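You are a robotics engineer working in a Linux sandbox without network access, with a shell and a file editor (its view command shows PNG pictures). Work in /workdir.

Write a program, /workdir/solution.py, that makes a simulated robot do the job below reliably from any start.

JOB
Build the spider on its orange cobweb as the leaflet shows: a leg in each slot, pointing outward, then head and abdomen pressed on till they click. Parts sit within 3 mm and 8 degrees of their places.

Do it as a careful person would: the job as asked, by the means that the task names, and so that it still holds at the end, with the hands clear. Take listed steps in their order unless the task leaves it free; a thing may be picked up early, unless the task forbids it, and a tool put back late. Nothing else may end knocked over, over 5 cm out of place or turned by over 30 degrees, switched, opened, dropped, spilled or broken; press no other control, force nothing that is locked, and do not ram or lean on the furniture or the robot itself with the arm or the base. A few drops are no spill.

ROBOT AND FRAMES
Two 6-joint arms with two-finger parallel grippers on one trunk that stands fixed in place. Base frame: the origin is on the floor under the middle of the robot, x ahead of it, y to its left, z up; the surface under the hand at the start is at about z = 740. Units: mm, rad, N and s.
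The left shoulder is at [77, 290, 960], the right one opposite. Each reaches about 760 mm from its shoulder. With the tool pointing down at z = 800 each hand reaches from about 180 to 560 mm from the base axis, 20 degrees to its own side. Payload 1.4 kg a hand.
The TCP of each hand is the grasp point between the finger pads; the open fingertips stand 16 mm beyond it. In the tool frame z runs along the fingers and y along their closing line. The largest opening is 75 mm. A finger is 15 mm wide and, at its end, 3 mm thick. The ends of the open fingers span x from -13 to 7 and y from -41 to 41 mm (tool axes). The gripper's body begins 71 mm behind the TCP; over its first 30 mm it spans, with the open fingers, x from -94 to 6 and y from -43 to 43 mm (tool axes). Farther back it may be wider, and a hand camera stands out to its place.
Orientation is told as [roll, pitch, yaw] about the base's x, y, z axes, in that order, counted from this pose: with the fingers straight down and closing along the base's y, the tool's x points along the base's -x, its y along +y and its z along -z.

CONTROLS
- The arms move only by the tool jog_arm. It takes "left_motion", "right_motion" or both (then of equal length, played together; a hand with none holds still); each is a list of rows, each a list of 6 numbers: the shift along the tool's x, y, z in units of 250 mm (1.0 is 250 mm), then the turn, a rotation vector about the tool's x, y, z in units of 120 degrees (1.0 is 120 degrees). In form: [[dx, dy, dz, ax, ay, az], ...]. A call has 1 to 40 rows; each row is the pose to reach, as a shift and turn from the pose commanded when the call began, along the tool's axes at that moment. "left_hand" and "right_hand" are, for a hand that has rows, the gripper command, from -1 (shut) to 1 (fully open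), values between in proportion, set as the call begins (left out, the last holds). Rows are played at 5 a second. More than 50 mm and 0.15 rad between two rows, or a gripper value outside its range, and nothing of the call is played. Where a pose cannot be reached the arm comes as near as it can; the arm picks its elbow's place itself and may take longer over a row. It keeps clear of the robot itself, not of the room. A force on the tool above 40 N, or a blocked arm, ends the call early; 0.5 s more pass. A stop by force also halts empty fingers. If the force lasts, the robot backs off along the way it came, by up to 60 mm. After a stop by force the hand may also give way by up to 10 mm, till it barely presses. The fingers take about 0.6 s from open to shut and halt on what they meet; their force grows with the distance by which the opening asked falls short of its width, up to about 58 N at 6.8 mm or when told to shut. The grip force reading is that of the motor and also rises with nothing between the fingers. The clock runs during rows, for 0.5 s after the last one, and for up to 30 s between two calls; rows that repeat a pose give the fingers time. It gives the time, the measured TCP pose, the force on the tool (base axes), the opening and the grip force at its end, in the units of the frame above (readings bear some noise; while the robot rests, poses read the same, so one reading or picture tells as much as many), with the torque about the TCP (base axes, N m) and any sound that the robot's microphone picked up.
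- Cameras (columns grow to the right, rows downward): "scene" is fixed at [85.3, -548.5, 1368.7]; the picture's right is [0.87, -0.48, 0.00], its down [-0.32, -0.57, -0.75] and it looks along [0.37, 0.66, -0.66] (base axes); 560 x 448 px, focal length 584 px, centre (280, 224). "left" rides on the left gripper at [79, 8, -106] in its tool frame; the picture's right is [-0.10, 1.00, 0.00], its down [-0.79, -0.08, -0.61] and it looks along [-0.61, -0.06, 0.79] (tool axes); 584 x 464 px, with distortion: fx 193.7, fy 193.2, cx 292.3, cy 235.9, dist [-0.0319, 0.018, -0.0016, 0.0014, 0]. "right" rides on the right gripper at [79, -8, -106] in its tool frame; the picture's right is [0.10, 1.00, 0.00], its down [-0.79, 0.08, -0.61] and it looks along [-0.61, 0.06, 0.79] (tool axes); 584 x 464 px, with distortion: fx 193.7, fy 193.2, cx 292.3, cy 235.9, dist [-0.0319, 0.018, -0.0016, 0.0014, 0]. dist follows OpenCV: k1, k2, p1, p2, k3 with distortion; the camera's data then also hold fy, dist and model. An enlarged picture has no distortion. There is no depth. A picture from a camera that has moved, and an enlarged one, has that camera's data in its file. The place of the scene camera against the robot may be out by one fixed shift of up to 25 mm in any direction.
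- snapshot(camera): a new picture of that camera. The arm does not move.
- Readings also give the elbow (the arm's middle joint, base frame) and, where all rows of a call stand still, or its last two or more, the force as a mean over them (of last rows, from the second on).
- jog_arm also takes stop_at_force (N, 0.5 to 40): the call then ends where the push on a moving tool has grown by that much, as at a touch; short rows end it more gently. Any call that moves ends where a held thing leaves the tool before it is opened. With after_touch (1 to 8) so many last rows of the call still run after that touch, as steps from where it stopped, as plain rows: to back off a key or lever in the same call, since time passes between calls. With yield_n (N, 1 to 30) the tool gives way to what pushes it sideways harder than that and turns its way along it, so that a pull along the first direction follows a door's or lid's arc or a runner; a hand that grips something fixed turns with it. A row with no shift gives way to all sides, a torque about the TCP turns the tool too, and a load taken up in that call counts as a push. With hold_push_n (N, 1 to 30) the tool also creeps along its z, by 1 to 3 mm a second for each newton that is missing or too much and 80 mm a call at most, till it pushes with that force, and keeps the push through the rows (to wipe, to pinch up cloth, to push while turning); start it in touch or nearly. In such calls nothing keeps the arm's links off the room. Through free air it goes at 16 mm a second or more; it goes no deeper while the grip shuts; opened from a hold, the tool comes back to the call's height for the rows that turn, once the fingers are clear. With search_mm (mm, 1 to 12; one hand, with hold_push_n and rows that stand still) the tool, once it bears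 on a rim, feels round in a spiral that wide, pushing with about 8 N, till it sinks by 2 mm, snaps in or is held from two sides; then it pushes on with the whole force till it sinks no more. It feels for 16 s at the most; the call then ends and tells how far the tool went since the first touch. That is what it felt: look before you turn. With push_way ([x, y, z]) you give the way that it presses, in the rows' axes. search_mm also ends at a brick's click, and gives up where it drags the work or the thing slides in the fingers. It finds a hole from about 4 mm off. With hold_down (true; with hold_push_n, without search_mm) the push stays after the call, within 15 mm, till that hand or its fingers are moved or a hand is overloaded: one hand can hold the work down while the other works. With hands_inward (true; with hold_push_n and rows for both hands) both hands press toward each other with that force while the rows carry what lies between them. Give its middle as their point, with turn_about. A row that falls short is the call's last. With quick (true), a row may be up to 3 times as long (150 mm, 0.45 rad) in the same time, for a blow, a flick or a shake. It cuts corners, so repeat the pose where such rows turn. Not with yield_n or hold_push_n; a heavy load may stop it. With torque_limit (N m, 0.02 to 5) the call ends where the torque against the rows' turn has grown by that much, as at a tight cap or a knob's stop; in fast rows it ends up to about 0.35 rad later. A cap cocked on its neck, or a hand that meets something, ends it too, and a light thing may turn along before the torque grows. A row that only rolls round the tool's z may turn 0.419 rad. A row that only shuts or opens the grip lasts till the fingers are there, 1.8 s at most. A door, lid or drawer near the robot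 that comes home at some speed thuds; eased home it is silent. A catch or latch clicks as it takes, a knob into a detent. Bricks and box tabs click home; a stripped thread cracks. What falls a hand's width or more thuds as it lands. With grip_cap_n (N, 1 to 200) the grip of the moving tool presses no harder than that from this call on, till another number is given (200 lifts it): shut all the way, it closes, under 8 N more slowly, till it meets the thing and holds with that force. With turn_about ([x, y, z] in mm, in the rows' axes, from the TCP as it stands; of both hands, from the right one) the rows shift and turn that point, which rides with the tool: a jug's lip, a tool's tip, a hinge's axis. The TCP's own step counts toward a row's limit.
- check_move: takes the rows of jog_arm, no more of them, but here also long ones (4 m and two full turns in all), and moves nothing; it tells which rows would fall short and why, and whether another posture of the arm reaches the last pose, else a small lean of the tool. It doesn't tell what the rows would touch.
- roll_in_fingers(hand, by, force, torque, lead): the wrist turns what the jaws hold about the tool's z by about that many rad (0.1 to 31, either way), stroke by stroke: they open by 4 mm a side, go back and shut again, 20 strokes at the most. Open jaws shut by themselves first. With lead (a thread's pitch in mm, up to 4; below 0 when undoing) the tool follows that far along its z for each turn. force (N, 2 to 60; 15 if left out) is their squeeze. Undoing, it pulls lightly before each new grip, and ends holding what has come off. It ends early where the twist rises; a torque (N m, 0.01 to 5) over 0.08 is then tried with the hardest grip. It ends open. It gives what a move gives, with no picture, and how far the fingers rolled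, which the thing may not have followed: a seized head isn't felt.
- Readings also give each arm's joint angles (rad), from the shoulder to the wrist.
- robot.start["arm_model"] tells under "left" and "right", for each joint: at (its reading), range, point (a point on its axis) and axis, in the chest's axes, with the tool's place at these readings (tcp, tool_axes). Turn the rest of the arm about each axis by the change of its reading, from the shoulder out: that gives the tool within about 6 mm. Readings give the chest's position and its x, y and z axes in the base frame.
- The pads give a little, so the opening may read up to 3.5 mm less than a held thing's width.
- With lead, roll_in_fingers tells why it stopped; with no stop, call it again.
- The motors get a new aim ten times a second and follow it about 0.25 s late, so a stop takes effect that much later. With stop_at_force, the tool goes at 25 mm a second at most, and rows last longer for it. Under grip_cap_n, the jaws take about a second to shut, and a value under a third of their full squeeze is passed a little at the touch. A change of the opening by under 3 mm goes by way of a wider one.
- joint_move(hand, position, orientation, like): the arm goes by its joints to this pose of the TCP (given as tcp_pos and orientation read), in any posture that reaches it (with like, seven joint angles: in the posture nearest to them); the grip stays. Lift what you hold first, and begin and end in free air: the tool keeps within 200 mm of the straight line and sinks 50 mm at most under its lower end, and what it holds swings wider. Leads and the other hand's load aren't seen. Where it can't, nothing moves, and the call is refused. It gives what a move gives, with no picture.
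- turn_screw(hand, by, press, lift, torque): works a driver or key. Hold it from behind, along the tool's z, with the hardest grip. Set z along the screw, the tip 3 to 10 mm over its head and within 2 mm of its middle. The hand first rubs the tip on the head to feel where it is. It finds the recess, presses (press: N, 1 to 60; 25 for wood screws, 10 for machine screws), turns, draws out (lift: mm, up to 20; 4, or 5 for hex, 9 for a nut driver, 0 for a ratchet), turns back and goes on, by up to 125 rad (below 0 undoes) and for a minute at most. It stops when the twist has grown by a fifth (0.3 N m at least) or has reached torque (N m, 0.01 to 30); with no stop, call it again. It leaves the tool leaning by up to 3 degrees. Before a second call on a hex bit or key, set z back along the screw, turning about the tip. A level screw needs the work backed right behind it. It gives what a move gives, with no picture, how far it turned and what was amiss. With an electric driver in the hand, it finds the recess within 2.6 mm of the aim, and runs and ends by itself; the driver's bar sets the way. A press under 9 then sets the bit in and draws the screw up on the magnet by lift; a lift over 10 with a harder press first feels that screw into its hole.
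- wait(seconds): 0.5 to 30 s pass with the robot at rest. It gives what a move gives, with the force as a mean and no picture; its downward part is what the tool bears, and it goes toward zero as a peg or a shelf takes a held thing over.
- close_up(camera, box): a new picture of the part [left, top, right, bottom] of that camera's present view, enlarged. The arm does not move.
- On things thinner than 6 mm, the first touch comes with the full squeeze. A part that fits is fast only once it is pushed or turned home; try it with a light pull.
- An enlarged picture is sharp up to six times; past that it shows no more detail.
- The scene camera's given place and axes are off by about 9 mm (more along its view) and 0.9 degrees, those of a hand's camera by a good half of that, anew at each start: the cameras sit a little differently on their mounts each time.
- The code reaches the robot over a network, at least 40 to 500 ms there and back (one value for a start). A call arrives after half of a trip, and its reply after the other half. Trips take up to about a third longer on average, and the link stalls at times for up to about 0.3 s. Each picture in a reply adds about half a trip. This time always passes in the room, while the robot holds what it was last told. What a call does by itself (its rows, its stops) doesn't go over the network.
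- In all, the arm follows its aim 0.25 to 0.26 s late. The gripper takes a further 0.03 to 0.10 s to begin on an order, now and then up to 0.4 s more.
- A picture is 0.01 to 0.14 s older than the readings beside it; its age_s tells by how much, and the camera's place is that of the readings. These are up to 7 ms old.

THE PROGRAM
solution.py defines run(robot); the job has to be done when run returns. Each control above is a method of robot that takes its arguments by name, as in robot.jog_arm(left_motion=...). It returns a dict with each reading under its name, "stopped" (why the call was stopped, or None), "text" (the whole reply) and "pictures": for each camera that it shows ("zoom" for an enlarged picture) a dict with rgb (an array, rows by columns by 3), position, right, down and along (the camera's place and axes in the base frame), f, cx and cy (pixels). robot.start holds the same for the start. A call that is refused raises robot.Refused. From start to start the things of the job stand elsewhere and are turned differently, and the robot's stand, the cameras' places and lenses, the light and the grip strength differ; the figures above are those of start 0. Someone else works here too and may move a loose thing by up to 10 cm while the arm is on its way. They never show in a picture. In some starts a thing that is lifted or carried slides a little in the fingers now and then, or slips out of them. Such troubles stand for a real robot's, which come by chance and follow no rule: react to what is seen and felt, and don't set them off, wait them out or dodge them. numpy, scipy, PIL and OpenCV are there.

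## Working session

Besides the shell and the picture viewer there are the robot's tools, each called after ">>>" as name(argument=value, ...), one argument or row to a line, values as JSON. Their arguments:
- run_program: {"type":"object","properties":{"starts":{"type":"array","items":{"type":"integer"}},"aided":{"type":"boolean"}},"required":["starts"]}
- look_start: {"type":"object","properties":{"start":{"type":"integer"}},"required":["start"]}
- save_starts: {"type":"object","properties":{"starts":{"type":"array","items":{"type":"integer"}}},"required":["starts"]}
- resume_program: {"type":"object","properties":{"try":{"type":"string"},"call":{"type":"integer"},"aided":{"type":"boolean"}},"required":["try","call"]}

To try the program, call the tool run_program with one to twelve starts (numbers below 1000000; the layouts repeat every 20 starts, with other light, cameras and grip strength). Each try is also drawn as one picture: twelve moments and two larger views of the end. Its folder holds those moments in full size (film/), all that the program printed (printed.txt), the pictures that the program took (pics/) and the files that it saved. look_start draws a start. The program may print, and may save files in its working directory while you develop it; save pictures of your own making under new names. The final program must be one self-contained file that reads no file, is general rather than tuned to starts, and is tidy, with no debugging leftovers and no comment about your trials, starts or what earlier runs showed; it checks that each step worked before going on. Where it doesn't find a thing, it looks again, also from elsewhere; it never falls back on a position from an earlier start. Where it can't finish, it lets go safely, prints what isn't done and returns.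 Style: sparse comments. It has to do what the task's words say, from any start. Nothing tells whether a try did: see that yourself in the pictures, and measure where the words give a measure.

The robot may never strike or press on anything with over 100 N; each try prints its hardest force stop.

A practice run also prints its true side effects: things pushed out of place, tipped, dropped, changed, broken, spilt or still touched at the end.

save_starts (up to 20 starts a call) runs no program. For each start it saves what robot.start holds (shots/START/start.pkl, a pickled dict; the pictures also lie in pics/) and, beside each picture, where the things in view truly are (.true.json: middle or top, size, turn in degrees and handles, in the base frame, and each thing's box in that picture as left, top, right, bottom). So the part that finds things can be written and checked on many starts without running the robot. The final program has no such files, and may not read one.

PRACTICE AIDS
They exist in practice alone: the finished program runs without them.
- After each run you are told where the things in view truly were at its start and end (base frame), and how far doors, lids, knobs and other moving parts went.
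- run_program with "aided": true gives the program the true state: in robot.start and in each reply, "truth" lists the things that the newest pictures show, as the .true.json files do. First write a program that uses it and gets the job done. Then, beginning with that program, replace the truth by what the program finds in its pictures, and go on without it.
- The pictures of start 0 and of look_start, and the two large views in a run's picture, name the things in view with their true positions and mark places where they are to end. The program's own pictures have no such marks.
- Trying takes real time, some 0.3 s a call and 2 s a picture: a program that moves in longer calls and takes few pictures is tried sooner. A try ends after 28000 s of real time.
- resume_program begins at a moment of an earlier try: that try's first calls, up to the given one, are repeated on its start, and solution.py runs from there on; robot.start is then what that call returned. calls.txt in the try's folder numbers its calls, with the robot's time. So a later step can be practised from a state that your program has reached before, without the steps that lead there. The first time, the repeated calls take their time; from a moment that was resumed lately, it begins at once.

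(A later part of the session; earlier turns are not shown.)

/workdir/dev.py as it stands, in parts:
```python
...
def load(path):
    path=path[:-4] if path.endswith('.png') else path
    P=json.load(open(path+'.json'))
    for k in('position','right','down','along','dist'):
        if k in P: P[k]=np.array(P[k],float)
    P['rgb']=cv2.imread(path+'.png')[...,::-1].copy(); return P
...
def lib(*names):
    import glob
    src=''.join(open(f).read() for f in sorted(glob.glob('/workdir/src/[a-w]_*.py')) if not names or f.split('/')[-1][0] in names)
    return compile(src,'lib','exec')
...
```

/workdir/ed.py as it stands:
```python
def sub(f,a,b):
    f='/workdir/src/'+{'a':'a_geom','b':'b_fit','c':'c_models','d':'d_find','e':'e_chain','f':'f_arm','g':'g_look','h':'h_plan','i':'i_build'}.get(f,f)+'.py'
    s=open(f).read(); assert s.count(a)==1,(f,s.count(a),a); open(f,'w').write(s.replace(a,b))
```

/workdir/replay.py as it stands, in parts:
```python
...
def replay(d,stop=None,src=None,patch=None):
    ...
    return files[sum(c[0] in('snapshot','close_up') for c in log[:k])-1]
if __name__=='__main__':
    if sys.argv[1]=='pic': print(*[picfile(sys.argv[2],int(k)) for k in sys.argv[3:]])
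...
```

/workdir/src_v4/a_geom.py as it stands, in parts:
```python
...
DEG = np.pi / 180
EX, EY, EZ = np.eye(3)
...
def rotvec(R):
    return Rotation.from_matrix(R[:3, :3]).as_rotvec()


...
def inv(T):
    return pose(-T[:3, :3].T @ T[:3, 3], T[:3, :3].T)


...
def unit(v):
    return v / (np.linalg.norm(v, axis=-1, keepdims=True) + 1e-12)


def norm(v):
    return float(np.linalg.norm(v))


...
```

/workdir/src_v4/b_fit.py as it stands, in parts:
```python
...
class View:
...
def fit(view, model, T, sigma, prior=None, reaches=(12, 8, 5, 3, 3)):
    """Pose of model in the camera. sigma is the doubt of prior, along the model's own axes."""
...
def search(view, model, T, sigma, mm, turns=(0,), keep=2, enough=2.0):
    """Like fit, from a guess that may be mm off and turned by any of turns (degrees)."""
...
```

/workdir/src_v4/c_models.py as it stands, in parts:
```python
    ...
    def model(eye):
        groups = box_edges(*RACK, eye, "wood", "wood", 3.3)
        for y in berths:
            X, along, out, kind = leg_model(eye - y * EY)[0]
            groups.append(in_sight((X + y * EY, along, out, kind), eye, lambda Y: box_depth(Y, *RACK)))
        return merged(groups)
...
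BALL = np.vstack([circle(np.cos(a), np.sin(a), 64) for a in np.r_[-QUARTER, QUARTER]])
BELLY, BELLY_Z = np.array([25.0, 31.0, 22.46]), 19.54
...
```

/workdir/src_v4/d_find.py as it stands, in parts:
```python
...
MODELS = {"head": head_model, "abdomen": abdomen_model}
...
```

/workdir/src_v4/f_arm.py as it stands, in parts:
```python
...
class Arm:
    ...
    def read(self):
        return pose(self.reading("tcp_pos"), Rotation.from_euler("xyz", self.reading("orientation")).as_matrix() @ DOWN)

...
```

```bash
cd /workdir && cat > w12.py <<'E'
import glob,re,pickle
from dev import *
exec(lib())
nums=lambda s:[float(x) for x in re.findall(r'-?\d+\.\d*(?:e-?\d+)?',s)]
for run in sorted(glob.glob('runs/01[5-9]_*')+glob.glob('runs/02*')):
    try: said=open(run+'/said.txt').read().split('\n'); st,log=pickle.load(open(run+'/log.pkl','rb'))
    except: continue
    on=False;line=''
    for l in said:
        w=l.split()
        if len(w)<2: continue
        if w[1]=='PART': on=w[2]=='abdomen'; line=' '.join(w[3:]) if on else line
        elif w[1] in('LEG','CARRY'): on=False
        if not on: continue
        if w[1]=='aimed': aim=nums(l)
        if w[1]=='held': line+=' held(%.1f %.1f)'%(nums(l)[1],nums(l)[2])
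        if w[1]=='DOWN' and len(line)<130:
            d=nums(l); line+=' %s(%.1f %.1f)'%('IN' if d[2]<4 else 'x%.0f'%d[2],d[0],d[1])
            c,a,o=log[int(w[0][1:])-1]; h='left' if 'left_motion' in a else 'right'; yaw=o[h+'_orientation'][2]/DEG
    if line: print(run[5:],'yaw %4.0f'%yaw,line)
E
python3 w12.py
```

```text
015_start0 yaw   -1 left 0.95 10 held(0.2 -1.7) IN(0.5 -0.4)
015_start12 yaw   -0 right 0.97 5 held(-1.1 -0.4) IN(-1.4 0.0)
015_start3 yaw   -1 left 0.84 30 held(1.8 0.4) IN(-0.2 0.4)
015_start6 yaw   15 left 0.90 20 held(-1.3 -0.2) IN(0.1 -0.9)
016_start22 yaw   -0 right 1.00 0 held(-0.8 0.4) IN(-0.1 -0.3)
016_start24 yaw    6 right 0.90 20 held(-1.3 1.7) IN(-0.7 -0.7)
016_start25 yaw  164 right 1.00 0 held(-0.4 -0.9) x19(-0.3 -1.0) x19(-0.6 -0.8) x19(-0.5 -0.9) x19(-0.8 -0.8) x18(-0.8 -0.8) x18(-0.8 -0.7) x18(-0.9 -0.7)
016_start27 yaw   -0 left 0.51 25 held(3.2 2.0) IN(0.0 0.4)
016_start28 yaw   14 left 0.87 15 held(-1.0 -1.2) IN(0.0 -0.6)
016_start29 yaw    7 left 0.90 20 held(-0.2 0.1) IN(1.2 -1.0)
016_start31 yaw   10 left 0.56 25 held(-1.6 0.9) IN(-0.5 1.3)
016_start33 yaw   -7 right 0.90 20 held(-1.5 -0.2) IN(0.5 -0.2)
016_start35 yaw   -8 left 0.64 20 held(-1.7 0.5) IN(-0.2 -0.8)
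018_start16 yaw    8 right 0.90 20 held(-3.0 1.6) IN(-0.8 -1.3)
018_start18 yaw  -12 left 0.92 15 held(-2.1 0.7) IN(0.6 -0.8)
018_start19 yaw   -2 left 0.90 20 held(0.5 1.9) IN(0.6 0.1)
018_start21 yaw    1 left 0.56 25 held(-1.1 0.9) x8(-0.2 0.4) x8(-0.4 -0.0) x7(-0.9 0.4) IN(-0.8 -0.6)
018_start25 yaw  164 right 0.92 15 held(-3.7 0.1) IN(0.2 -0.7)
019_start0 yaw  164 left 0.92 15 held(-0.9 0.6)
019_start12 yaw  164 right 0.97 5 held(-2.4 -1.2)
019_start2 yaw  164 right 0.65 5 held(0.4 0.3)
019_start3 yaw  164 left 0.84 30 held(2.3 1.2)
019_start6 yaw  164 left 0.39 20 held(-2.6 -0.4)
019_start8 yaw  164 left 0.90 20 held(-1.2 0.3)
020_start1 yaw  164 left 0.56 25 held(-2.7 0.2)
020_start10 yaw  164 left 0.84 30
020_start11 yaw  164 left 0.90 20 held(-2.1 -0.7)
020_start13 yaw  164 right 0.90 20 held(-1.5 1.1)
020_start4 yaw  164 right 0.80 20 held(-0.5 1.2)
020_start5 yaw  164 right 0.90 20 held(-2.8 0.8)
020_start7 yaw  164 left 0.84 30 held(1.5 2.4)
020_start9 yaw  164 right 0.90 20 held(-1.8 1.4)
021_start0 yaw   -1 left 0.92 15 held(-0.7 1.0) IN(0.5 -0.8)
021_start3 yaw   -2 left 0.84 30 held(1.5 2.4) IN(-0.7 0.2)
022_start1 yaw    5 right 0.92 15 held(-1.7 0.7) IN(-0.5 -0.8)
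022_start2 yaw    0 right 1.00 0 held(-0.9 -1.1) IN(-0.8 -0.8)
023_start5 yaw  164 right 0.92 15 held(-2.3 1.2) x9(0.1 -0.0) x8(0.2 0.2) IN(0.0 -1.1)
023_start6 yaw    1 left 0.92 15 held(-2.9 -0.7) IN(0.1 -2.1)
023_start7 yaw   -1 left 0.74 25 held(3.1 -0.7) IN(-0.4 1.4)
023_start9 yaw  -11 right 0.90 20 held(-1.4 0.1) x9(0.6 0.0) x9(0.2 0.4) x9(-0.5 0.0) IN(1.1 -1.6)
026_start14 yaw   92 left 0.52 10 held(0.9 -8.0) IN(0.6 -0.7)
026_start15 yaw    5 left 0.90 20 held(-1.9 -1.0) x10(-0.2 -0.2) IN(0.8 -1.4)
026_start20 yaw   -0 left 0.56 25 held(-3.9 -0.2) x9(-0.1 0.7) x8(0.3 1.0) x8(-0.1 0.9) x8(0.8 -0.1) x8(0.5 -0.6) x8(-0.6 1.3) IN(0.4 -3.1)
026_start23 yaw   -2 left 0.84 30 held(2.4 0.2) IN(-3.1 -2.3)
026_start36 yaw   14 left 0.84 30 held(1.2 -0.1) x9(-0.3 -1.1) x8(-0.8 -0.0) x8(-0.9 0.6) x9(-0.1 0.1) IN(0.6 1.1)
027_start40 yaw   -2 left 0.92 15 held(-1.4 0.2) x9(0.5 0.1) IN(-0.6 -1.7)
027_start41 yaw    2 left 0.56 25 held(-2.3 -0.2) x8(0.5 0.2) x9(-0.3 0.0) x8(-1.5 0.0) x8(0.2 0.1) IN(-2.0 -1.2)
027_start42 yaw    1 right 1.00 0 held(0.2 -2.9) x9(0.3 0.5)
027_start43 yaw    1 left 0.84 40 held(2.2 -0.2) IN(-1.2 -1.9)
027_start44 yaw    7 right 0.90 20 held(-2.6 -1.3) x9(-0.0 0.0) x9(0.1 -0.1) x8(-0.8 -0.5) IN(1.4 -1.4)
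027_start45 yaw  104 right 0.90 20 held(-2.6 0.2) x9(-0.4 0.4) IN(-0.6 -1.3)
027_start46 yaw    4 left 0.90 20 held(-1.2 -0.3) x9(0.6 0.3) x8(-0.6 -0.9) IN(-1.3 -1.8)
027_start48 yaw   14 left 0.90 20 held(-2.6 -0.4) x9(1.1 0.1) x9(-0.3 -0.2) IN(-1.4 -1.3)
027_start49 yaw    8 left 0.56 25 held(-2.4 -2.4) x8(0.2 -0.4) x8(-0.1 -0.5) IN(-0.9 -1.7)
```

```bash
cd /workdir && for r in 015_start0 018_start16 019_start0 020_start1 021_start0 022_start1 023_start5 026_start14; do echo $r $(grep -E "^ABDOMEN|^BELLY|^SEATS" runs/$r/solution.py | tr '\n' ' ' | cut -c1-220) $(grep -c '"any")' runs/$r/solution.py); done; grep -hE "in hand|abdomen 0|DOWN" runs/02[367]_*/said.txt | grep -E " 4[7-9]\.[0-9]$| 50\.[0-9]$" | awk '{print $4,$5}' | sort | tr '\n' ';' | cut -c1-900
```

```text
015_start0 BELLY, BELLY_Z = np.array([25.0, 31.0, 22.46]), 19.54 ABDOMEN = BALL build.sh dev.py dump.py ed.py ev.sh g1.py g2.py g3.py g4.py g5.py g6.py g7.py g8.py g9.py h1.py h2.py h3.py head47.pkl k2.py k3.py k4.py k5.py k6.py k7.py keep_x5.py kin0.py kin1.py mont.py o1.py o2.py p1.py p2.py p3.py pics probe1.pkl q1.py q2.py q3.py q4.py q5.py r1.py r2.py r3.py replay.py runs s1.py s2.py s3.py s4.py shots sideT.pkl solution.py src src_v1 src_v2 src_v3 src_v4 st.pkl start0 t1.py tab.py tabs.pkl tours.pkl u1.py u2.py u3.py u4.py u_carve.py v1.py v2.py v3.py v4.py v5.py v6.py v6.txt v7.py v8.py v8.txt w1.py w10.py w11.py w12.py w2.py w3.py w4.py w5.py w6.py w7.py w8.py w8b.py w9.py BELLY + BELLY_Z build.sh dev.py dump.py ed.py ev.sh g1.py g2.py g3.py g4.py g5.py g6.py g7.py g8.py g9.py h1.py h2.py h3.py head47.pkl k2.py k3.py k4.py k5.py k6.py k7.py keep_x5.py kin0.py kin1.py mont.py o1.py o2.py p1.py p2.py p3.py pics probe1.pkl q1.py q2.py q3.py q4.py q5.py r1.py r2.py r3.py replay.py runs s1.py s2.py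 s3.py s4.py shots sideT.pkl solution.py src src_v1 src_v2 src_v3 src_v4 st.pkl start0 t1.py tab.py tabs.pkl tours.pkl u1.py u2.py u3.py u4.py u_carve.py v1.py v2.py v3.py v4.py v5.py v6.py v6.txt v7.py v8.py v8.txt w1.py w10.py w11.py w12.py w2.py w3.py w4.py w5.py w6.py w7.py w8.py w8b.py w9.py EZ SEATS = {"head": pose(NECK build.sh dev.py dump.py ed.py ev.sh g1.py g2.py g3.py g4.py g5.py g6.py g7.py g8.py g9.py h1.py h2.py h3.py head47.pkl k2.py k3.py k4.py k5.py k6.py k7.py keep_x5.py kin0.py kin1.py mont.py o1.py o2.py p1.py p2.py p3.py pics probe1.pkl q1.py q2.py q3.py q4.py q5.py r1.py r2.py r3.py replay.py runs s1.py s2.py s3.py s4.py shots sideT.pkl solution.py src src_v1 src_v2 src_v3 src_v4 st.pkl start0 t1.py tab.py tabs.pkl tours.pkl u1.py u2.py u3.py u4.py u_carve.py v1.py v2.py v3.py v4.py v5.py v6.py v6.txt v7.py v8.py v8.txt w1.py w10.py w11.py w12.py w2.py w3.py w4.py w5.py w6.py w7.py w8.py w8b.py w9.py EZ), "abdomen": pose((0, POST_Y + 6, POST))} 1
018_start16 BELLY, BELLY_Z = np.array([25.0, 31.0, 22.46]), 19.54 ABDOMEN = BALL build.sh dev.py dump.py ed.py ev.sh g1.py g2.py g3.py g4.py g5.py g6.py g7.py g8.py g9.py h1.py h2.py h3.py head47.pkl k2.py k3.py k4.py k5.py k6.py k7.py keep_x5.py kin0.py kin1.py mont.py o1.py o2.py p1.py p2.py p3.py pics probe1.pkl q1.py q2.py q3.py q4.py q5.py r1.py r2.py r3.py replay.py runs s1.py s2.py s3.py s4.py shots sideT.pkl solution.py src src_v1 src_v2 src_v3 src_v4 st.pkl start0 t1.py tab.py tabs.pkl tours.pkl u1.py u2.py u3.py u4.py u_carve.py v1.py v2.py v3.py v4.py v5.py v6.py v6.txt v7.py v8.py v8.txt w1.py w10.py w11.py w12.py w2.py w3.py w4.py w5.py w6.py w7.py w8.py w8b.py w9.py BELLY + BELLY_Z build.sh dev.py dump.py ed.py ev.sh g1.py g2.py g3.py g4.py g5.py g6.py g7.py g8.py g9.py h1.py h2.py h3.py head47.pkl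 k2.py k3.py k4.py k5.py k6.py k7.py keep_x5.py kin0.py kin1.py mont.py o1.py o2.py p1.py p2.py p3.py pics probe1.pkl q1.py q2.py q3.py q4.py q5.py r1.py r2.py r3.py replay.py runs s1.py s2.py s3.py s4.py shots sideT.pkl solution.py src src_v1 src_v2 src_v3 src_v4 st.pkl start0 t1.py tab.py tabs.pkl tours.pkl u1.py u2.py u3.py u4.py u_carve.py v1.py v2.py v3.py v4.py v5.py v6.py v6.txt v7.py v8.py v8.txt w1.py w10.py w11.py w12.py w2.py w3.py w4.py w5.py w6.py w7.py w8.py w8b.py w9.py EZ SEATS = {"head": pose(NECK build.sh dev.py dump.py ed.py ev.sh g1.py g2.py g3.py g4.py g5.py g6.py g7.py g8.py g9.py h1.py h2.py h3.py head47.pkl k2.py k3.py k4.py k5.py k6.py k7.py keep_x5.py kin0.py kin1.py mont.py o1.py o2.py p1.py p2.py p3.py pics probe1.pkl q1.py q2.py q3.py q4.py q5.py r1.py r2.py r3.py replay.py runs s1.py s2.py s3.py s4.py shots sideT.pkl solution.py src src_v1 src_v2 src_v3 src_v4 st.pkl start0 t1.py tab.py tabs.pkl tours.pkl u1.py u2.py u3.py u4.py u_carve.py v1.py v2.py v3.py v4.py v5.py v6.py v6.txt v7.py v8.py v8.txt w1.py w10.py w11.py w12.py w2.py w3.py w4.py w5.py w6.py w7.py w8.py w8b.py w9.py EZ), "abdomen": pose((0, POST_Y + 6, POST))} 1
019_start0 BELLY, BELLY_Z = np.array([25.0, 31.0, 22.46]), 19.54 ABDOMEN = BALL build.sh dev.py dump.py ed.py ev.sh g1.py g2.py g3.py g4.py g5.py g6.py g7.py g8.py g9.py h1.py h2.py h3.py head47.pkl k2.py k3.py k4.py k5.py k6.py k7.py keep_x5.py kin0.py kin1.py mont.py o1.py o2.py p1.py p2.py p3.py pics probe1.pkl q1.py q2.py q3.py q4.py q5.py r1.py r2.py r3.py replay.py runs s1.py s2.py s3.py s4.py shots sideT.pkl solution.py src src_v1 src_v2 src_v3 src_v4 st.pkl start0 t1.py tab.py tabs.pkl tours.pkl u1.py u2.py u3.py u4.py u_carve.py v1.py v2.py v3.py v4.py v5.py v6.py v6.txt v7.py v8.py v8.txt w1.py w10.py w11.py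 w12.py w2.py w3.py w4.py w5.py w6.py w7.py w8.py w8b.py w9.py BELLY + BELLY_Z build.sh dev.py dump.py ed.py ev.sh g1.py g2.py g3.py g4.py g5.py g6.py g7.py g8.py g9.py h1.py h2.py h3.py head47.pkl k2.py k3.py k4.py k5.py k6.py k7.py keep_x5.py kin0.py kin1.py mont.py o1.py o2.py p1.py p2.py p3.py pics probe1.pkl q1.py q2.py q3.py q4.py q5.py r1.py r2.py r3.py replay.py runs s1.py s2.py s3.py s4.py shots sideT.pkl solution.py src src_v1 src_v2 src_v3 src_v4 st.pkl start0 t1.py tab.py tabs.pkl tours.pkl u1.py u2.py u3.py u4.py u_carve.py v1.py v2.py v3.py v4.py v5.py v6.py v6.txt v7.py v8.py v8.txt w1.py w10.py w11.py w12.py w2.py w3.py w4.py w5.py w6.py w7.py w8.py w8b.py w9.py EZ SEATS = {"head": pose(NECK build.sh dev.py dump.py ed.py ev.sh g1.py g2.py g3.py g4.py g5.py g6.py g7.py g8.py g9.py h1.py h2.py h3.py head47.pkl k2.py k3.py k4.py k5.py k6.py k7.py keep_x5.py kin0.py kin1.py mont.py o1.py o2.py p1.py p2.py p3.py pics probe1.pkl q1.py q2.py q3.py q4.py q5.py r1.py r2.py r3.py replay.py runs s1.py s2.py s3.py s4.py shots sideT.pkl solution.py src src_v1 src_v2 src_v3 src_v4 st.pkl start0 t1.py tab.py tabs.pkl tours.pkl u1.py u2.py u3.py u4.py u_carve.py v1.py v2.py v3.py v4.py v5.py v6.py v6.txt v7.py v8.py v8.txt w1.py w10.py w11.py w12.py w2.py w3.py w4.py w5.py w6.py w7.py w8.py w8b.py w9.py EZ), "abdomen": pose((0, POST_Y + 6, POST))} 1
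020_start1 BELLY, BELLY_Z = np.array([25.0, 31.0, 22.46]), 19.54 ABDOMEN = BALL build.sh dev.py dump.py ed.py ev.sh g1.py g2.py g3.py g4.py g5.py g6.py g7.py g8.py g9.py h1.py h2.py h3.py head47.pkl k2.py k3.py k4.py k5.py k6.py k7.py keep_x5.py kin0.py kin1.py mont.py o1.py o2.py p1.py p2.py p3.py pics probe1.pkl q1.py q2.py q3.py q4.py q5.py r1.py r2.py r3.py replay.py runs s1.py s2.py s3.py s4.py shots sideT.pkl solution.py src src_v1 src_v2 src_v3 src_v4 st.pkl start0 t1.py tab.py tabs.pkl tours.pkl u1.py u2.py u3.py u4.py u_carve.py v1.py v2.py v3.py v4.py v5.py v6.py v6.txt v7.py v8.py v8.txt w1.py w10.py w11.py w12.py w2.py w3.py w4.py w5.py w6.py w7.py w8.py w8b.py w9.py BELLY + BELLY_Z build.sh dev.py dump.py ed.py ev.sh g1.py g2.py g3.py g4.py g5.py g6.py g7.py g8.py g9.py h1.py h2.py h3.py head47.pkl k2.py k3.py k4.py k5.py k6.py k7.py keep_x5.py kin0.py kin1.py mont.py o1.py o2.py p1.py p2.py p3.py pics probe1.pkl q1.py q2.py q3.py q4.py q5.py r1.py r2.py r3.py replay.py runs s1.py s2.py s3.py s4.py shots sideT.pkl solution.py src src_v1 src_v2 src_v3 src_v4 st.pkl start0 t1.py tab.py tabs.pkl tours.pkl u1.py u2.py u3.py u4.py u_carve.py v1.py v2.py v3.py v4.py v5.py v6.py v6.txt v7.py v8.py v8.txt w1.py w10.py w11.py w12.py w2.py w3.py w4.py w5.py w6.py w7.py w8.py w8b.py w9.py EZ SEATS = {"head": pose(NECK build.sh dev.py dump.py ed.py ev.sh g1.py g2.py g3.py g4.py g5.py g6.py g7.py g8.py g9.py h1.py h2.py h3.py head47.pkl k2.py k3.py k4.py k5.py k6.py k7.py keep_x5.py kin0.py kin1.py mont.py o1.py o2.py p1.py p2.py p3.py pics probe1.pkl q1.py q2.py q3.py q4.py q5.py r1.py r2.py r3.py replay.py runs s1.py s2.py s3.py s4.py shots sideT.pkl solution.py src src_v1 src_v2 src_v3 src_v4 st.pkl start0 t1.py tab.py tabs.pkl tours.pkl u1.py u2.py u3.py u4.py u_carve.py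 v1.py v2.py v3.py v4.py v5.py v6.py v6.txt v7.py v8.py v8.txt w1.py w10.py w11.py w12.py w2.py w3.py w4.py w5.py w6.py w7.py w8.py w8b.py w9.py EZ), "abdomen": pose((0, POST_Y + 6, POST))} 1
021_start0 BELLY, BELLY_Z = np.array([25.0, 31.0, 22.46]), 19.54 ABDOMEN = BALL build.sh dev.py dump.py ed.py ev.sh g1.py g2.py g3.py g4.py g5.py g6.py g7.py g8.py g9.py h1.py h2.py h3.py head47.pkl k2.py k3.py k4.py k5.py k6.py k7.py keep_x5.py kin0.py kin1.py mont.py o1.py o2.py p1.py p2.py p3.py pics probe1.pkl q1.py q2.py q3.py q4.py q5.py r1.py r2.py r3.py replay.py runs s1.py s2.py s3.py s4.py shots sideT.pkl solution.py src src_v1 src_v2 src_v3 src_v4 st.pkl start0 t1.py tab.py tabs.pkl tours.pkl u1.py u2.py u3.py u4.py u_carve.py v1.py v2.py v3.py v4.py v5.py v6.py v6.txt v7.py v8.py v8.txt w1.py w10.py w11.py w12.py w2.py w3.py w4.py w5.py w6.py w7.py w8.py w8b.py w9.py BELLY + BELLY_Z build.sh dev.py dump.py ed.py ev.sh g1.py g2.py g3.py g4.py g5.py g6.py g7.py g8.py g9.py h1.py h2.py h3.py head47.pkl k2.py k3.py k4.py k5.py k6.py k7.py keep_x5.py kin0.py kin1.py mont.py o1.py o2.py p1.py p2.py p3.py pics probe1.pkl q1.py q2.py q3.py q4.py q5.py r1.py r2.py r3.py replay.py runs s1.py s2.py s3.py s4.py shots sideT.pkl solution.py src src_v1 src_v2 src_v3 src_v4 st.pkl start0 t1.py tab.py tabs.pkl tours.pkl u1.py u2.py u3.py u4.py u_carve.py v1.py v2.py v3.py v4.py v5.py v6.py v6.txt v7.py v8.py v8.txt w1.py w10.py w11.py w12.py w2.py w3.py w4.py w5.py w6.py w7.py w8.py w8b.py w9.py EZ SEATS = {"head": pose(NECK build.sh dev.py dump.py ed.py ev.sh g1.py g2.py g3.py g4.py g5.py g6.py g7.py g8.py g9.py h1.py h2.py h3.py head47.pkl k2.py k3.py k4.py k5.py k6.py k7.py keep_x5.py kin0.py kin1.py mont.py o1.py o2.py p1.py p2.py p3.py pics probe1.pkl q1.py q2.py q3.py q4.py q5.py r1.py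 r2.py r3.py replay.py runs s1.py s2.py s3.py s4.py shots sideT.pkl solution.py src src_v1 src_v2 src_v3 src_v4 st.pkl start0 t1.py tab.py tabs.pkl tours.pkl u1.py u2.py u3.py u4.py u_carve.py v1.py v2.py v3.py v4.py v5.py v6.py v6.txt v7.py v8.py v8.txt w1.py w10.py w11.py w12.py w2.py w3.py w4.py w5.py w6.py w7.py w8.py w8b.py w9.py EZ), "abdomen": pose((0, POST_Y + 6, POST))} 1
022_start1 BELLY, BELLY_Z = np.array([25.0, 31.0, 22.46]), 19.54 ABDOMEN = BALL build.sh dev.py dump.py ed.py ev.sh g1.py g2.py g3.py g4.py g5.py g6.py g7.py g8.py g9.py h1.py h2.py h3.py head47.pkl k2.py k3.py k4.py k5.py k6.py k7.py keep_x5.py kin0.py kin1.py mont.py o1.py o2.py p1.py p2.py p3.py pics probe1.pkl q1.py q2.py q3.py q4.py q5.py r1.py r2.py r3.py replay.py runs s1.py s2.py s3.py s4.py shots sideT.pkl solution.py src src_v1 src_v2 src_v3 src_v4 st.pkl start0 t1.py tab.py tabs.pkl tours.pkl u1.py u2.py u3.py u4.py u_carve.py v1.py v2.py v3.py v4.py v5.py v6.py v6.txt v7.py v8.py v8.txt w1.py w10.py w11.py w12.py w2.py w3.py w4.py w5.py w6.py w7.py w8.py w8b.py w9.py BELLY + BELLY_Z build.sh dev.py dump.py ed.py ev.sh g1.py g2.py g3.py g4.py g5.py g6.py g7.py g8.py g9.py h1.py h2.py h3.py head47.pkl k2.py k3.py k4.py k5.py k6.py k7.py keep_x5.py kin0.py kin1.py mont.py o1.py o2.py p1.py p2.py p3.py pics probe1.pkl q1.py q2.py q3.py q4.py q5.py r1.py r2.py r3.py replay.py runs s1.py s2.py s3.py s4.py shots sideT.pkl solution.py src src_v1 src_v2 src_v3 src_v4 st.pkl start0 t1.py tab.py tabs.pkl tours.pkl u1.py u2.py u3.py u4.py u_carve.py v1.py v2.py v3.py v4.py v5.py v6.py v6.txt v7.py v8.py v8.txt w1.py w10.py w11.py w12.py w2.py w3.py w4.py w5.py w6.py w7.py w8.py w8b.py w9.py EZ SEATS = {"head": pose(NECK build.sh dev.py dump.py ed.py ev.sh g1.py g2.py g3.py g4.py g5.py g6.py g7.py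 g8.py g9.py h1.py h2.py h3.py head47.pkl k2.py k3.py k4.py k5.py k6.py k7.py keep_x5.py kin0.py kin1.py mont.py o1.py o2.py p1.py p2.py p3.py pics probe1.pkl q1.py q2.py q3.py q4.py q5.py r1.py r2.py r3.py replay.py runs s1.py s2.py s3.py s4.py shots sideT.pkl solution.py src src_v1 src_v2 src_v3 src_v4 st.pkl start0 t1.py tab.py tabs.pkl tours.pkl u1.py u2.py u3.py u4.py u_carve.py v1.py v2.py v3.py v4.py v5.py v6.py v6.txt v7.py v8.py v8.txt w1.py w10.py w11.py w12.py w2.py w3.py w4.py w5.py w6.py w7.py w8.py w8b.py w9.py EZ), "abdomen": pose((0, POST_Y + 6, POST))} 1
023_start5 BELLY, BELLY_Z = np.array([25.0, 31.0, 22.46]), 19.54 ABDOMEN = BALL build.sh dev.py dump.py ed.py ev.sh g1.py g2.py g3.py g4.py g5.py g6.py g7.py g8.py g9.py h1.py h2.py h3.py head47.pkl k2.py k3.py k4.py k5.py k6.py k7.py keep_x5.py kin0.py kin1.py mont.py o1.py o2.py p1.py p2.py p3.py pics probe1.pkl q1.py q2.py q3.py q4.py q5.py r1.py r2.py r3.py replay.py runs s1.py s2.py s3.py s4.py shots sideT.pkl solution.py src src_v1 src_v2 src_v3 src_v4 st.pkl start0 t1.py tab.py tabs.pkl tours.pkl u1.py u2.py u3.py u4.py u_carve.py v1.py v2.py v3.py v4.py v5.py v6.py v6.txt v7.py v8.py v8.txt w1.py w10.py w11.py w12.py w2.py w3.py w4.py w5.py w6.py w7.py w8.py w8b.py w9.py (BELLY - 0.4) + BELLY_Z build.sh dev.py dump.py ed.py ev.sh g1.py g2.py g3.py g4.py g5.py g6.py g7.py g8.py g9.py h1.py h2.py h3.py head47.pkl k2.py k3.py k4.py k5.py k6.py k7.py keep_x5.py kin0.py kin1.py mont.py o1.py o2.py p1.py p2.py p3.py pics probe1.pkl q1.py q2.py q3.py q4.py q5.py r1.py r2.py r3.py replay.py runs s1.py s2.py s3.py s4.py shots sideT.pkl solution.py src src_v1 src_v2 src_v3 src_v4 st.pkl start0 t1.py tab.py tabs.pkl tours.pkl u1.py u2.py u3.py u4.py u_carve.py v1.py v2.py v3.py v4.py v5.py v6.py v6.txt v7.py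 v8.py v8.txt w1.py w10.py w11.py w12.py w2.py w3.py w4.py w5.py w6.py w7.py w8.py w8b.py w9.py EZ SEATS = {"head": pose(NECK build.sh dev.py dump.py ed.py ev.sh g1.py g2.py g3.py g4.py g5.py g6.py g7.py g8.py g9.py h1.py h2.py h3.py head47.pkl k2.py k3.py k4.py k5.py k6.py k7.py keep_x5.py kin0.py kin1.py mont.py o1.py o2.py p1.py p2.py p3.py pics probe1.pkl q1.py q2.py q3.py q4.py q5.py r1.py r2.py r3.py replay.py runs s1.py s2.py s3.py s4.py shots sideT.pkl solution.py src src_v1 src_v2 src_v3 src_v4 st.pkl start0 t1.py tab.py tabs.pkl tours.pkl u1.py u2.py u3.py u4.py u_carve.py v1.py v2.py v3.py v4.py v5.py v6.py v6.txt v7.py v8.py v8.txt w1.py w10.py w11.py w12.py w2.py w3.py w4.py w5.py w6.py w7.py w8.py w8b.py w9.py EZ), "abdomen": pose((0, POST_Y + 6, POST))} 1
026_start14 BELLY, BELLY_Z = np.array([25.0, 31.0, 22.46]), 19.54 ABDOMEN = BALL build.sh dev.py dump.py ed.py ev.sh g1.py g2.py g3.py g4.py g5.py g6.py g7.py g8.py g9.py h1.py h2.py h3.py head47.pkl k2.py k3.py k4.py k5.py k6.py k7.py keep_x5.py kin0.py kin1.py mont.py o1.py o2.py p1.py p2.py p3.py pics probe1.pkl q1.py q2.py q3.py q4.py q5.py r1.py r2.py r3.py replay.py runs s1.py s2.py s3.py s4.py shots sideT.pkl solution.py src src_v1 src_v2 src_v3 src_v4 st.pkl start0 t1.py tab.py tabs.pkl tours.pkl u1.py u2.py u3.py u4.py u_carve.py v1.py v2.py v3.py v4.py v5.py v6.py v6.txt v7.py v8.py v8.txt w1.py w10.py w11.py w12.py w2.py w3.py w4.py w5.py w6.py w7.py w8.py w8b.py w9.py (BELLY - 0.4) + BELLY_Z build.sh dev.py dump.py ed.py ev.sh g1.py g2.py g3.py g4.py g5.py g6.py g7.py g8.py g9.py h1.py h2.py h3.py head47.pkl k2.py k3.py k4.py k5.py k6.py k7.py keep_x5.py kin0.py kin1.py mont.py o1.py o2.py p1.py p2.py p3.py pics probe1.pkl q1.py q2.py q3.py q4.py q5.py r1.py r2.py r3.py replay.py runs s1.py s2.py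 s3.py s4.py shots sideT.pkl solution.py src src_v1 src_v2 src_v3 src_v4 st.pkl start0 t1.py tab.py tabs.pkl tours.pkl u1.py u2.py u3.py u4.py u_carve.py v1.py v2.py v3.py v4.py v5.py v6.py v6.txt v7.py v8.py v8.txt w1.py w10.py w11.py w12.py w2.py w3.py w4.py w5.py w6.py w7.py w8.py w8b.py w9.py EZ SEATS = {"head": pose(NECK build.sh dev.py dump.py ed.py ev.sh g1.py g2.py g3.py g4.py g5.py g6.py g7.py g8.py g9.py h1.py h2.py h3.py head47.pkl k2.py k3.py k4.py k5.py k6.py k7.py keep_x5.py kin0.py kin1.py mont.py o1.py o2.py p1.py p2.py p3.py pics probe1.pkl q1.py q2.py q3.py q4.py q5.py r1.py r2.py r3.py replay.py runs s1.py s2.py s3.py s4.py shots sideT.pkl solution.py src src_v1 src_v2 src_v3 src_v4 st.pkl start0 t1.py tab.py tabs.pkl tours.pkl u1.py u2.py u3.py u4.py u_carve.py v1.py v2.py v3.py v4.py v5.py v6.py v6.txt v7.py v8.py v8.txt w1.py w10.py w11.py w12.py w2.py w3.py w4.py w5.py w6.py w7.py w8.py w8b.py w9.py EZ), "abdomen": pose((0, POST_Y + 6, POST))} 1
0.62 86;0.65 90;0.66 103;0.66 104;0.68 80;0.68 80;0.68 91;0.68 94;0.68 95;0.69 109;0.69 80;0.70 111;0.70 112;0.70 96;0.70 96;0.70 97;0.70 97;0.71 84;0.72 97;0.72 98;0.72 99;0.73 103;0.73 87;0.73 99;0.74 103;0.74 86;0.75 103;0.75 104;0.75 87;0.76 104;0.76 90;0.76 90;0.77 107;0.77 125;0.80 109;0.80 109;0.80 94;0.81 98;0.82 111;0.82 95;0.83 115;0.84 116;0.86 137;0.87 102;0.88 122;0.88 139;
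```

```bash
cd /workdir && set -f; for r in $(ls runs | grep -E "^02[1-367]_"); do echo "$r" $(grep -E "CHECK" runs/$r/said.txt | sed -E 's/([0-9]\.[0-9])[0-9]+/\1/g; s/ +/ /g; s/#[0-9]+ CHECK//' | cut -d' ' -f2-6) "| D" $(grep -A40 "PART abdomen" runs/$r/said.txt | grep DOWN | tail -1 | sed -E 's/([0-9]\.[0-9])[0-9]+/\1/g; s/ +/ /g' | cut -d' ' -f3-6); done | cut -c1-110
```

```text
021_start0 0.7 [ 0.1 0.1 1.5 0.8 [ 0.3 1.3 -2.6 | D [ 0.4 -0.7 0.1
021_start3 0.6 [-0.2 0.5 0.6 1.9 0.6 [-0.0 -2.4 -2.7 1.6 | D [-0.7 0.1 -1.1 0.0
022_start1 0.7 [0.2 0.4 1.3 0.1 0.9 [-0.3 0.7 -2.5 -0.2 | D [-0.4 -0.7 -1.1 -0.2
022_start2 0.6 [-0.3 0.4 1.2 2.6 0.8 [-0.1 0.4 -2.6 0.2 | D [-0.8 -0.8 -0.5 -0.0
022_start4 | D
022_start5 | D
023_start4 | D
023_start5 0.7 [ 0.6 0.2 0.2 0.9 [-0.3 0.2 -0.6 0.8 | D [ 0.0 -1.0 2.1
023_start6 0.6 [-0.4 0.5 0.7 1.8 0.8 [ 0.2 -0.1 -0.6 | D [ 0.1 -2.0 -0.0
023_start7 0.6 [ 0.2 0.4 1.0 0.7 [-0.1 -1.1 -1.2 1.1 | D [-0.4 1.3 0.7 0.2
023_start8 | D
023_start9 0.6 [ 0.6 0.3 0.4 0.8 [ 0.1 -0.1 -0.1 | D [ 1.1 -1.6 -0.0
026_start14 0.6 [ 0.2 0.4 1.1 0.9 [-0.1 -1.2 0.6 0.1 | D [ 0.6 -0.7 -0.3
026_start15 0.6 [-0.3 0.4 0.7 1.4 0.8 [ 0.1 0.0 -0.5 | D [ 0.8 -1.3 -0.2
026_start20 0.7 [ 0.1 0.3 1.4 0.8 [ 0.2 -0.1 -0.2 | D [ 0.3 -3.0 -0.1
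026_start23 0.7 [-0.0 0.4 1.0 1.1 0.7 [ 0.0 -0.5 -0.9 | D [-3.0 -2.3 0.2 -0.2
026_start26 | D
026_start36 0.7 [ 0.1 0.3 1.1 0.6 [-0.3 -0.5 -1.0 1.6 | D [ 0.6 1.1 -0.1
027_start40 0.6 [ 0.2 0. 1.4 0.8 [ 0.1 -0.7 -0.0 | D [-0.6 -1.6 0.9 -0.3
027_start41 0.6 [-0.5 0.5 0.4 1.7 0.8 [ 0.2 -0.4 0.0 | D [-2.0 -1.2 -0.7 0.2
027_start42 0.7 [ 0.3 0.3 1.2 0.9 [ 0.1 -0.6 -0.6 | D [ 0.3 0.5 9.1
027_start43 0.6 [-0.0 0.4 1.9 0.8 0.6 [-0.2 -0.4 -1.1 2.0 | D [-1.1 -1.8 -0.7 -0.5
027_start44 0.7 [ 0.2 0.4 1.0 0.8 [-0.2 -0.3 -0.0 0.8 | D [ 1.3 -1.4 -0.6
027_start45 0.6 [ 0.6 0.3 0.2 0.9 [-0.0 -0.1 0. 1.1 | D [-0.6 -1.3 0.2 -0.1
027_start46 0.6 [0.4 0.4 0.6 1.6 0.9 [ 0.2 0.1 -0.6 | D [-1.3 -1.7 0.1 -0.3
027_start47 | D
027_start48 0.7 [-0.4 0.3 0.6 1.3 0.8 [ 0.0 -0.0 -0.5 | D [-1.4 -1.2 0.3 -0.1
027_start49 0.6 [-0.3 0.5 0.7 1.9 0.8 [ 0.2 -0.2 0. | D [-0.8 -1.6 -0.6 -0.1
```

```bash
cd /workdir && mkdir -p harv && cat > w13.py <<'E'
from replay import *
import pickle,sys,io,contextlib
def one(run):
    keep=[]
    def patch(G):
        f=G['Handler'].in_hand
        def g(self,model,sigma,mm):
            arm=self.hold.arm;T0=G['inv'](arm.mount)@self.hold.T
            r=f(self,model,sigma,mm)
            if self.hold.name in('head','abdomen'):
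                v=self.view.__dict__
                keep.append(dict(run=run,k=len(G['LOG']),name=self.hold.name,view=v|{'rgb':v['rgb'].astype(np.float16)},T0=T0,T=G['inv'](arm.mount)@r.T,sigma=sigma,mount=arm.mount,mm=mm,share=r.share))
            return r
        G['Handler'].in_hand=g
    with contextlib.redirect_stdout(io.StringIO()): replay(run,patch=patch)
    pickle.dump(keep,open('harv/'+run[5:]+'.pkl','wb')); return run,len(keep)
if __name__=='__main__':
    for r in sys.argv[1:]:
        try: print(one(r),flush=True)
        except BaseException as e: print(r,repr(e)[:100])
E
export OMP_NUM_THREADS=1 OPENBLAS_NUM_THREADS=1
(python3 w13.py runs/027_start4[0-4] runs/021_start* runs/018_start34 > h1.log 2>&1 &) ; python3 w13.py runs/027_start4[5-9] runs/018_start21 runs/018_start25 > h2.log 2>&1; sleep 20; cat h1.log h2.log
```

```text
('runs/027_start40', 5)
('runs/027_start41', 5)
('runs/027_start42', 6)
('runs/027_start43', 4)
('runs/027_start44', 6)
('runs/021_start0', 5)
('runs/027_start45', 4)
('runs/027_start46', 4)
('runs/027_start47', 2)
('runs/027_start48', 5)
('runs/027_start49', 5)
('runs/018_start21', 0)
('runs/018_start25', 0)
```

```bash
cd /workdir && python3 - <<'E'
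import glob,re
nums=lambda s:[float(x) for x in re.findall(r'-?\d+\.\d*(?:e-?\d+)?',s)]
out=[]
for run in sorted(glob.glob('runs/02*')):
    try: said=open(run+'/said.txt').read().split('\n')
    except: continue
    name=None
    for l in said:
        w=l.split()
        if len(w)<2: continue
        if w[1]=='PART': name=w[2]
        elif w[1] in('LEG','CARRY','STRAY'): name='leg'
        if w[1]=='DOWN': d=nums(l)[2]
        if w[1]=='MORE': out.append((name,round(d,1),round(d-nums(l)[0],1)))
for n in('head','abdomen','leg'): print(n,sorted((d,s) for m,d,s in out if m==n))
E
```

```text
head [(3.9, 1.6), (5.0, 5.2), (5.1, 5.4), (5.3, 3.2), (5.4, 4.4), (5.5, 3.2), (5.5, 3.5), (5.5, 3.6), (5.6, 3.2), (5.6, 4.5), (5.7, 2.7), (5.7, 4.4), (5.8, 3.3), (5.8, 3.4), (5.8, 3.5), (5.9, 4.6), (6.1, 2.8), (6.3, 3.0), (6.3, 3.5), (6.4, 3.8), (6.5, 4.5), (6.6, 3.2), (7.1, 4.6)]
abdomen [(-0.6, 2.6), (-0.1, 1.5), (-0.0, 1.4), (0.1, 2.4), (0.4, 1.9), (0.9, 2.4), (2.1, 3.8), (7.8, 1.4), (7.9, 1.2), (7.9, 1.5), (8.0, 1.3), (8.1, 1.2), (8.2, 1.8), (8.2, 1.8), (8.3, 1.2), (8.3, 1.7), (8.3, 1.8), (8.4, 1.0), (8.4, 1.4), (8.4, 1.4), (8.4, 1.4), (8.5, 1.3), (8.5, 1.3), (8.6, 1.9), (8.7, 1.3), (8.7, 1.3), (8.7, 1.4), (8.8, 1.1), (8.8, 1.6), (9.1, 1.2), (9.1, 1.4), (9.2, 1.2), (9.2, 1.4), (9.2, 1.5), (9.2, 9.1), (9.3, 1.1), (9.3, 1.8), (9.3, 1.8), (9.4, 1.4), (9.6, 2.0)]
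leg [(2.2, 0.5), (2.2, 1.2), (2.3, 0.9), (2.8, 3.6), (2.9, 6.4), (3.0, 0.9), (3.5, 0.7), (3.9, 0.5), (4.1, 0.4), (4.9, 0.2), (5.0, 7.6), (5.3, 0.8), (5.9, 0.6), (6.1, 0.4), (6.9, 0.6), (7.1, 0.7), (7.6, 0.8), (7.7, 0.4), (7.8, 0.9), (8.2, 0.8), (8.3, 0.6), (8.3, 1.0), (8.4, 0.6), (8.4, 0.8), (8.5, 0.4), (8.7, 0.6), (9.0, 0.5), (9.0, 0.7), (9.1, 0.9), (9.2, 0.7)]
```

```bash
cd /workdir && python3 - <<'E'
from ed import sub
sub('c','ABDOMEN = BALL * (BELLY - 0.4) + BELLY_Z * EZ','ABDOMEN = BALL * BELLY + BELLY_Z * EZ')
E
cat h1.log | tail -2; cat > w14.py <<'E'
from dev import *
exec(lib())
import pickle,glob
def mk(d):
    v=View.__new__(View); v.__dict__.update(d); v.rgb=v.rgb.astype(np.float32); return v
def new(v,model,T,sigma,mm):
    anyk=lambda eye: model(eye,"any")
    return [fit(v,anyk,S,sigma,reaches=(5,4,3,3)) for S in (search(v,model,T,sigma,mm).T,)]+[search(v,anyk,T,sigma,mm), fit(v,anyk,T,sigma,reaches=(8,5,4,3,3))]
for f in sorted(glob.glob('harv/*.pkl')):
    for s in pickle.load(open(f,'rb')):
        if s['name']!='head': continue
        v=mk(s['view']); T=s['T0']; ray=unit(15*EZ-inv(T)[:3,3])
        rs=new(v,MODELS[s['name']],T,s['sigma'],s['mm'])
        print(s['run'][5:],s['k'],s['mm'],*['| %.2f %5.1f %4.1f'%(r.share,(inv(T)@r.T)[:3,3]@ray,norm(rotvec(inv(T)@r.T))/DEG) for r in rs])
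E
python3 w14.py
```

```text
('runs/027_start44', 6)
('runs/021_start0', 5)
021_start0 300 5 | 0.73  -1.4  0.6 | 0.71  -1.5  0.5 | 0.72  -1.5  0.5
021_start0 302 2.5 | 0.78   0.7  1.8 | 0.78  -0.1  0.5 | 0.78  -0.1  0.5
027_start40 205 5 | 0.74  -1.4  0.9 | 0.71  -1.4  0.9 | 0.72  -1.4  0.9
027_start40 207 6 | 0.71   1.4  1.1 | 0.77   0.1  0.7 | 0.76   0.1  0.7
027_start41 207 5 | 0.43   3.8  1.0 | 0.73   0.7  0.5 | 0.71   0.7  0.8
027_start41 222 5 | 0.74  -0.6  0.3 | 0.75  -0.6  0.3 | 0.75  -0.6  0.3
027_start41 224 6 | 0.91  -0.1  0.4 | 0.91  -0.1  0.2 | 0.91  -0.1  0.2
027_start42 200 5 | 0.82   0.0  1.0 | 0.79  -0.1  0.7 | 0.80  -0.0  0.7
027_start42 214 5 | 0.74   0.9  1.8 | 0.75   0.8  1.8 | 0.71   0.9  1.9
027_start42 216 6 | 0.88  -0.1  1.2 | 0.89  -0.0  1.0 | 0.85   0.0  1.1
027_start43 301 5 | 0.90  -1.5  0.8 | 0.89  -1.5  0.7 | 0.87  -1.6  1.3
027_start43 303 6 | 0.66   3.8  3.5 | 0.81   0.1  0.8 | 0.81   0.1  0.8
027_start44 30 5 | 0.62  -0.9  0.4 | 0.61  -0.9  0.3 | 0.61  -0.9  0.4
027_start44 247 5 | 0.84  -0.0  0.9 | 0.84  -0.1  0.9 | 0.84  -0.0  0.9
027_start44 249 6 | 0.91   0.3  1.1 | 0.92   0.1  0.7 | 0.92   0.1  0.7
027_start45 216 5 | 0.76   0.2  0.7 | 0.75   0.3  0.6 | 0.75   0.3  0.6
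027_start45 218 6 | 0.82  -1.3  0.9 | 0.82  -1.2  0.8 | 0.81  -1.2  0.8
027_start46 243 5 | 0.86  -0.9  0.5 | 0.81  -1.8  0.8 | 0.86  -0.9  0.5
027_start46 245 6 | 0.89  -0.4  0.9 | 0.88  -0.4  0.9 | 0.88  -0.4  0.9
027_start47 210 5 | 0.72  -0.2  1.0 | 0.70  -0.3  1.0 | 0.69  -0.3  1.0
027_start47 212 6 | 0.68   4.9  2.8 | 0.73  -0.2  0.7 | 0.73  -0.2  0.7
027_start48 229 5 | 0.91   1.1  0.5 | 0.90   1.1  0.5 | 0.90   1.1  0.5
027_start48 231 6 | 0.94  -0.6  0.5 | 0.93  -0.6  0.5 | 0.93  -0.5  0.5
027_start49 234 5 | 0.82  -1.4  0.6 | 0.79  -1.3  0.5 | 0.79  -1.4  0.5
027_start49 236 6 | 0.90   0.9  1.6 | 0.88   0.8  1.3 | 0.88   0.8  1.3
```

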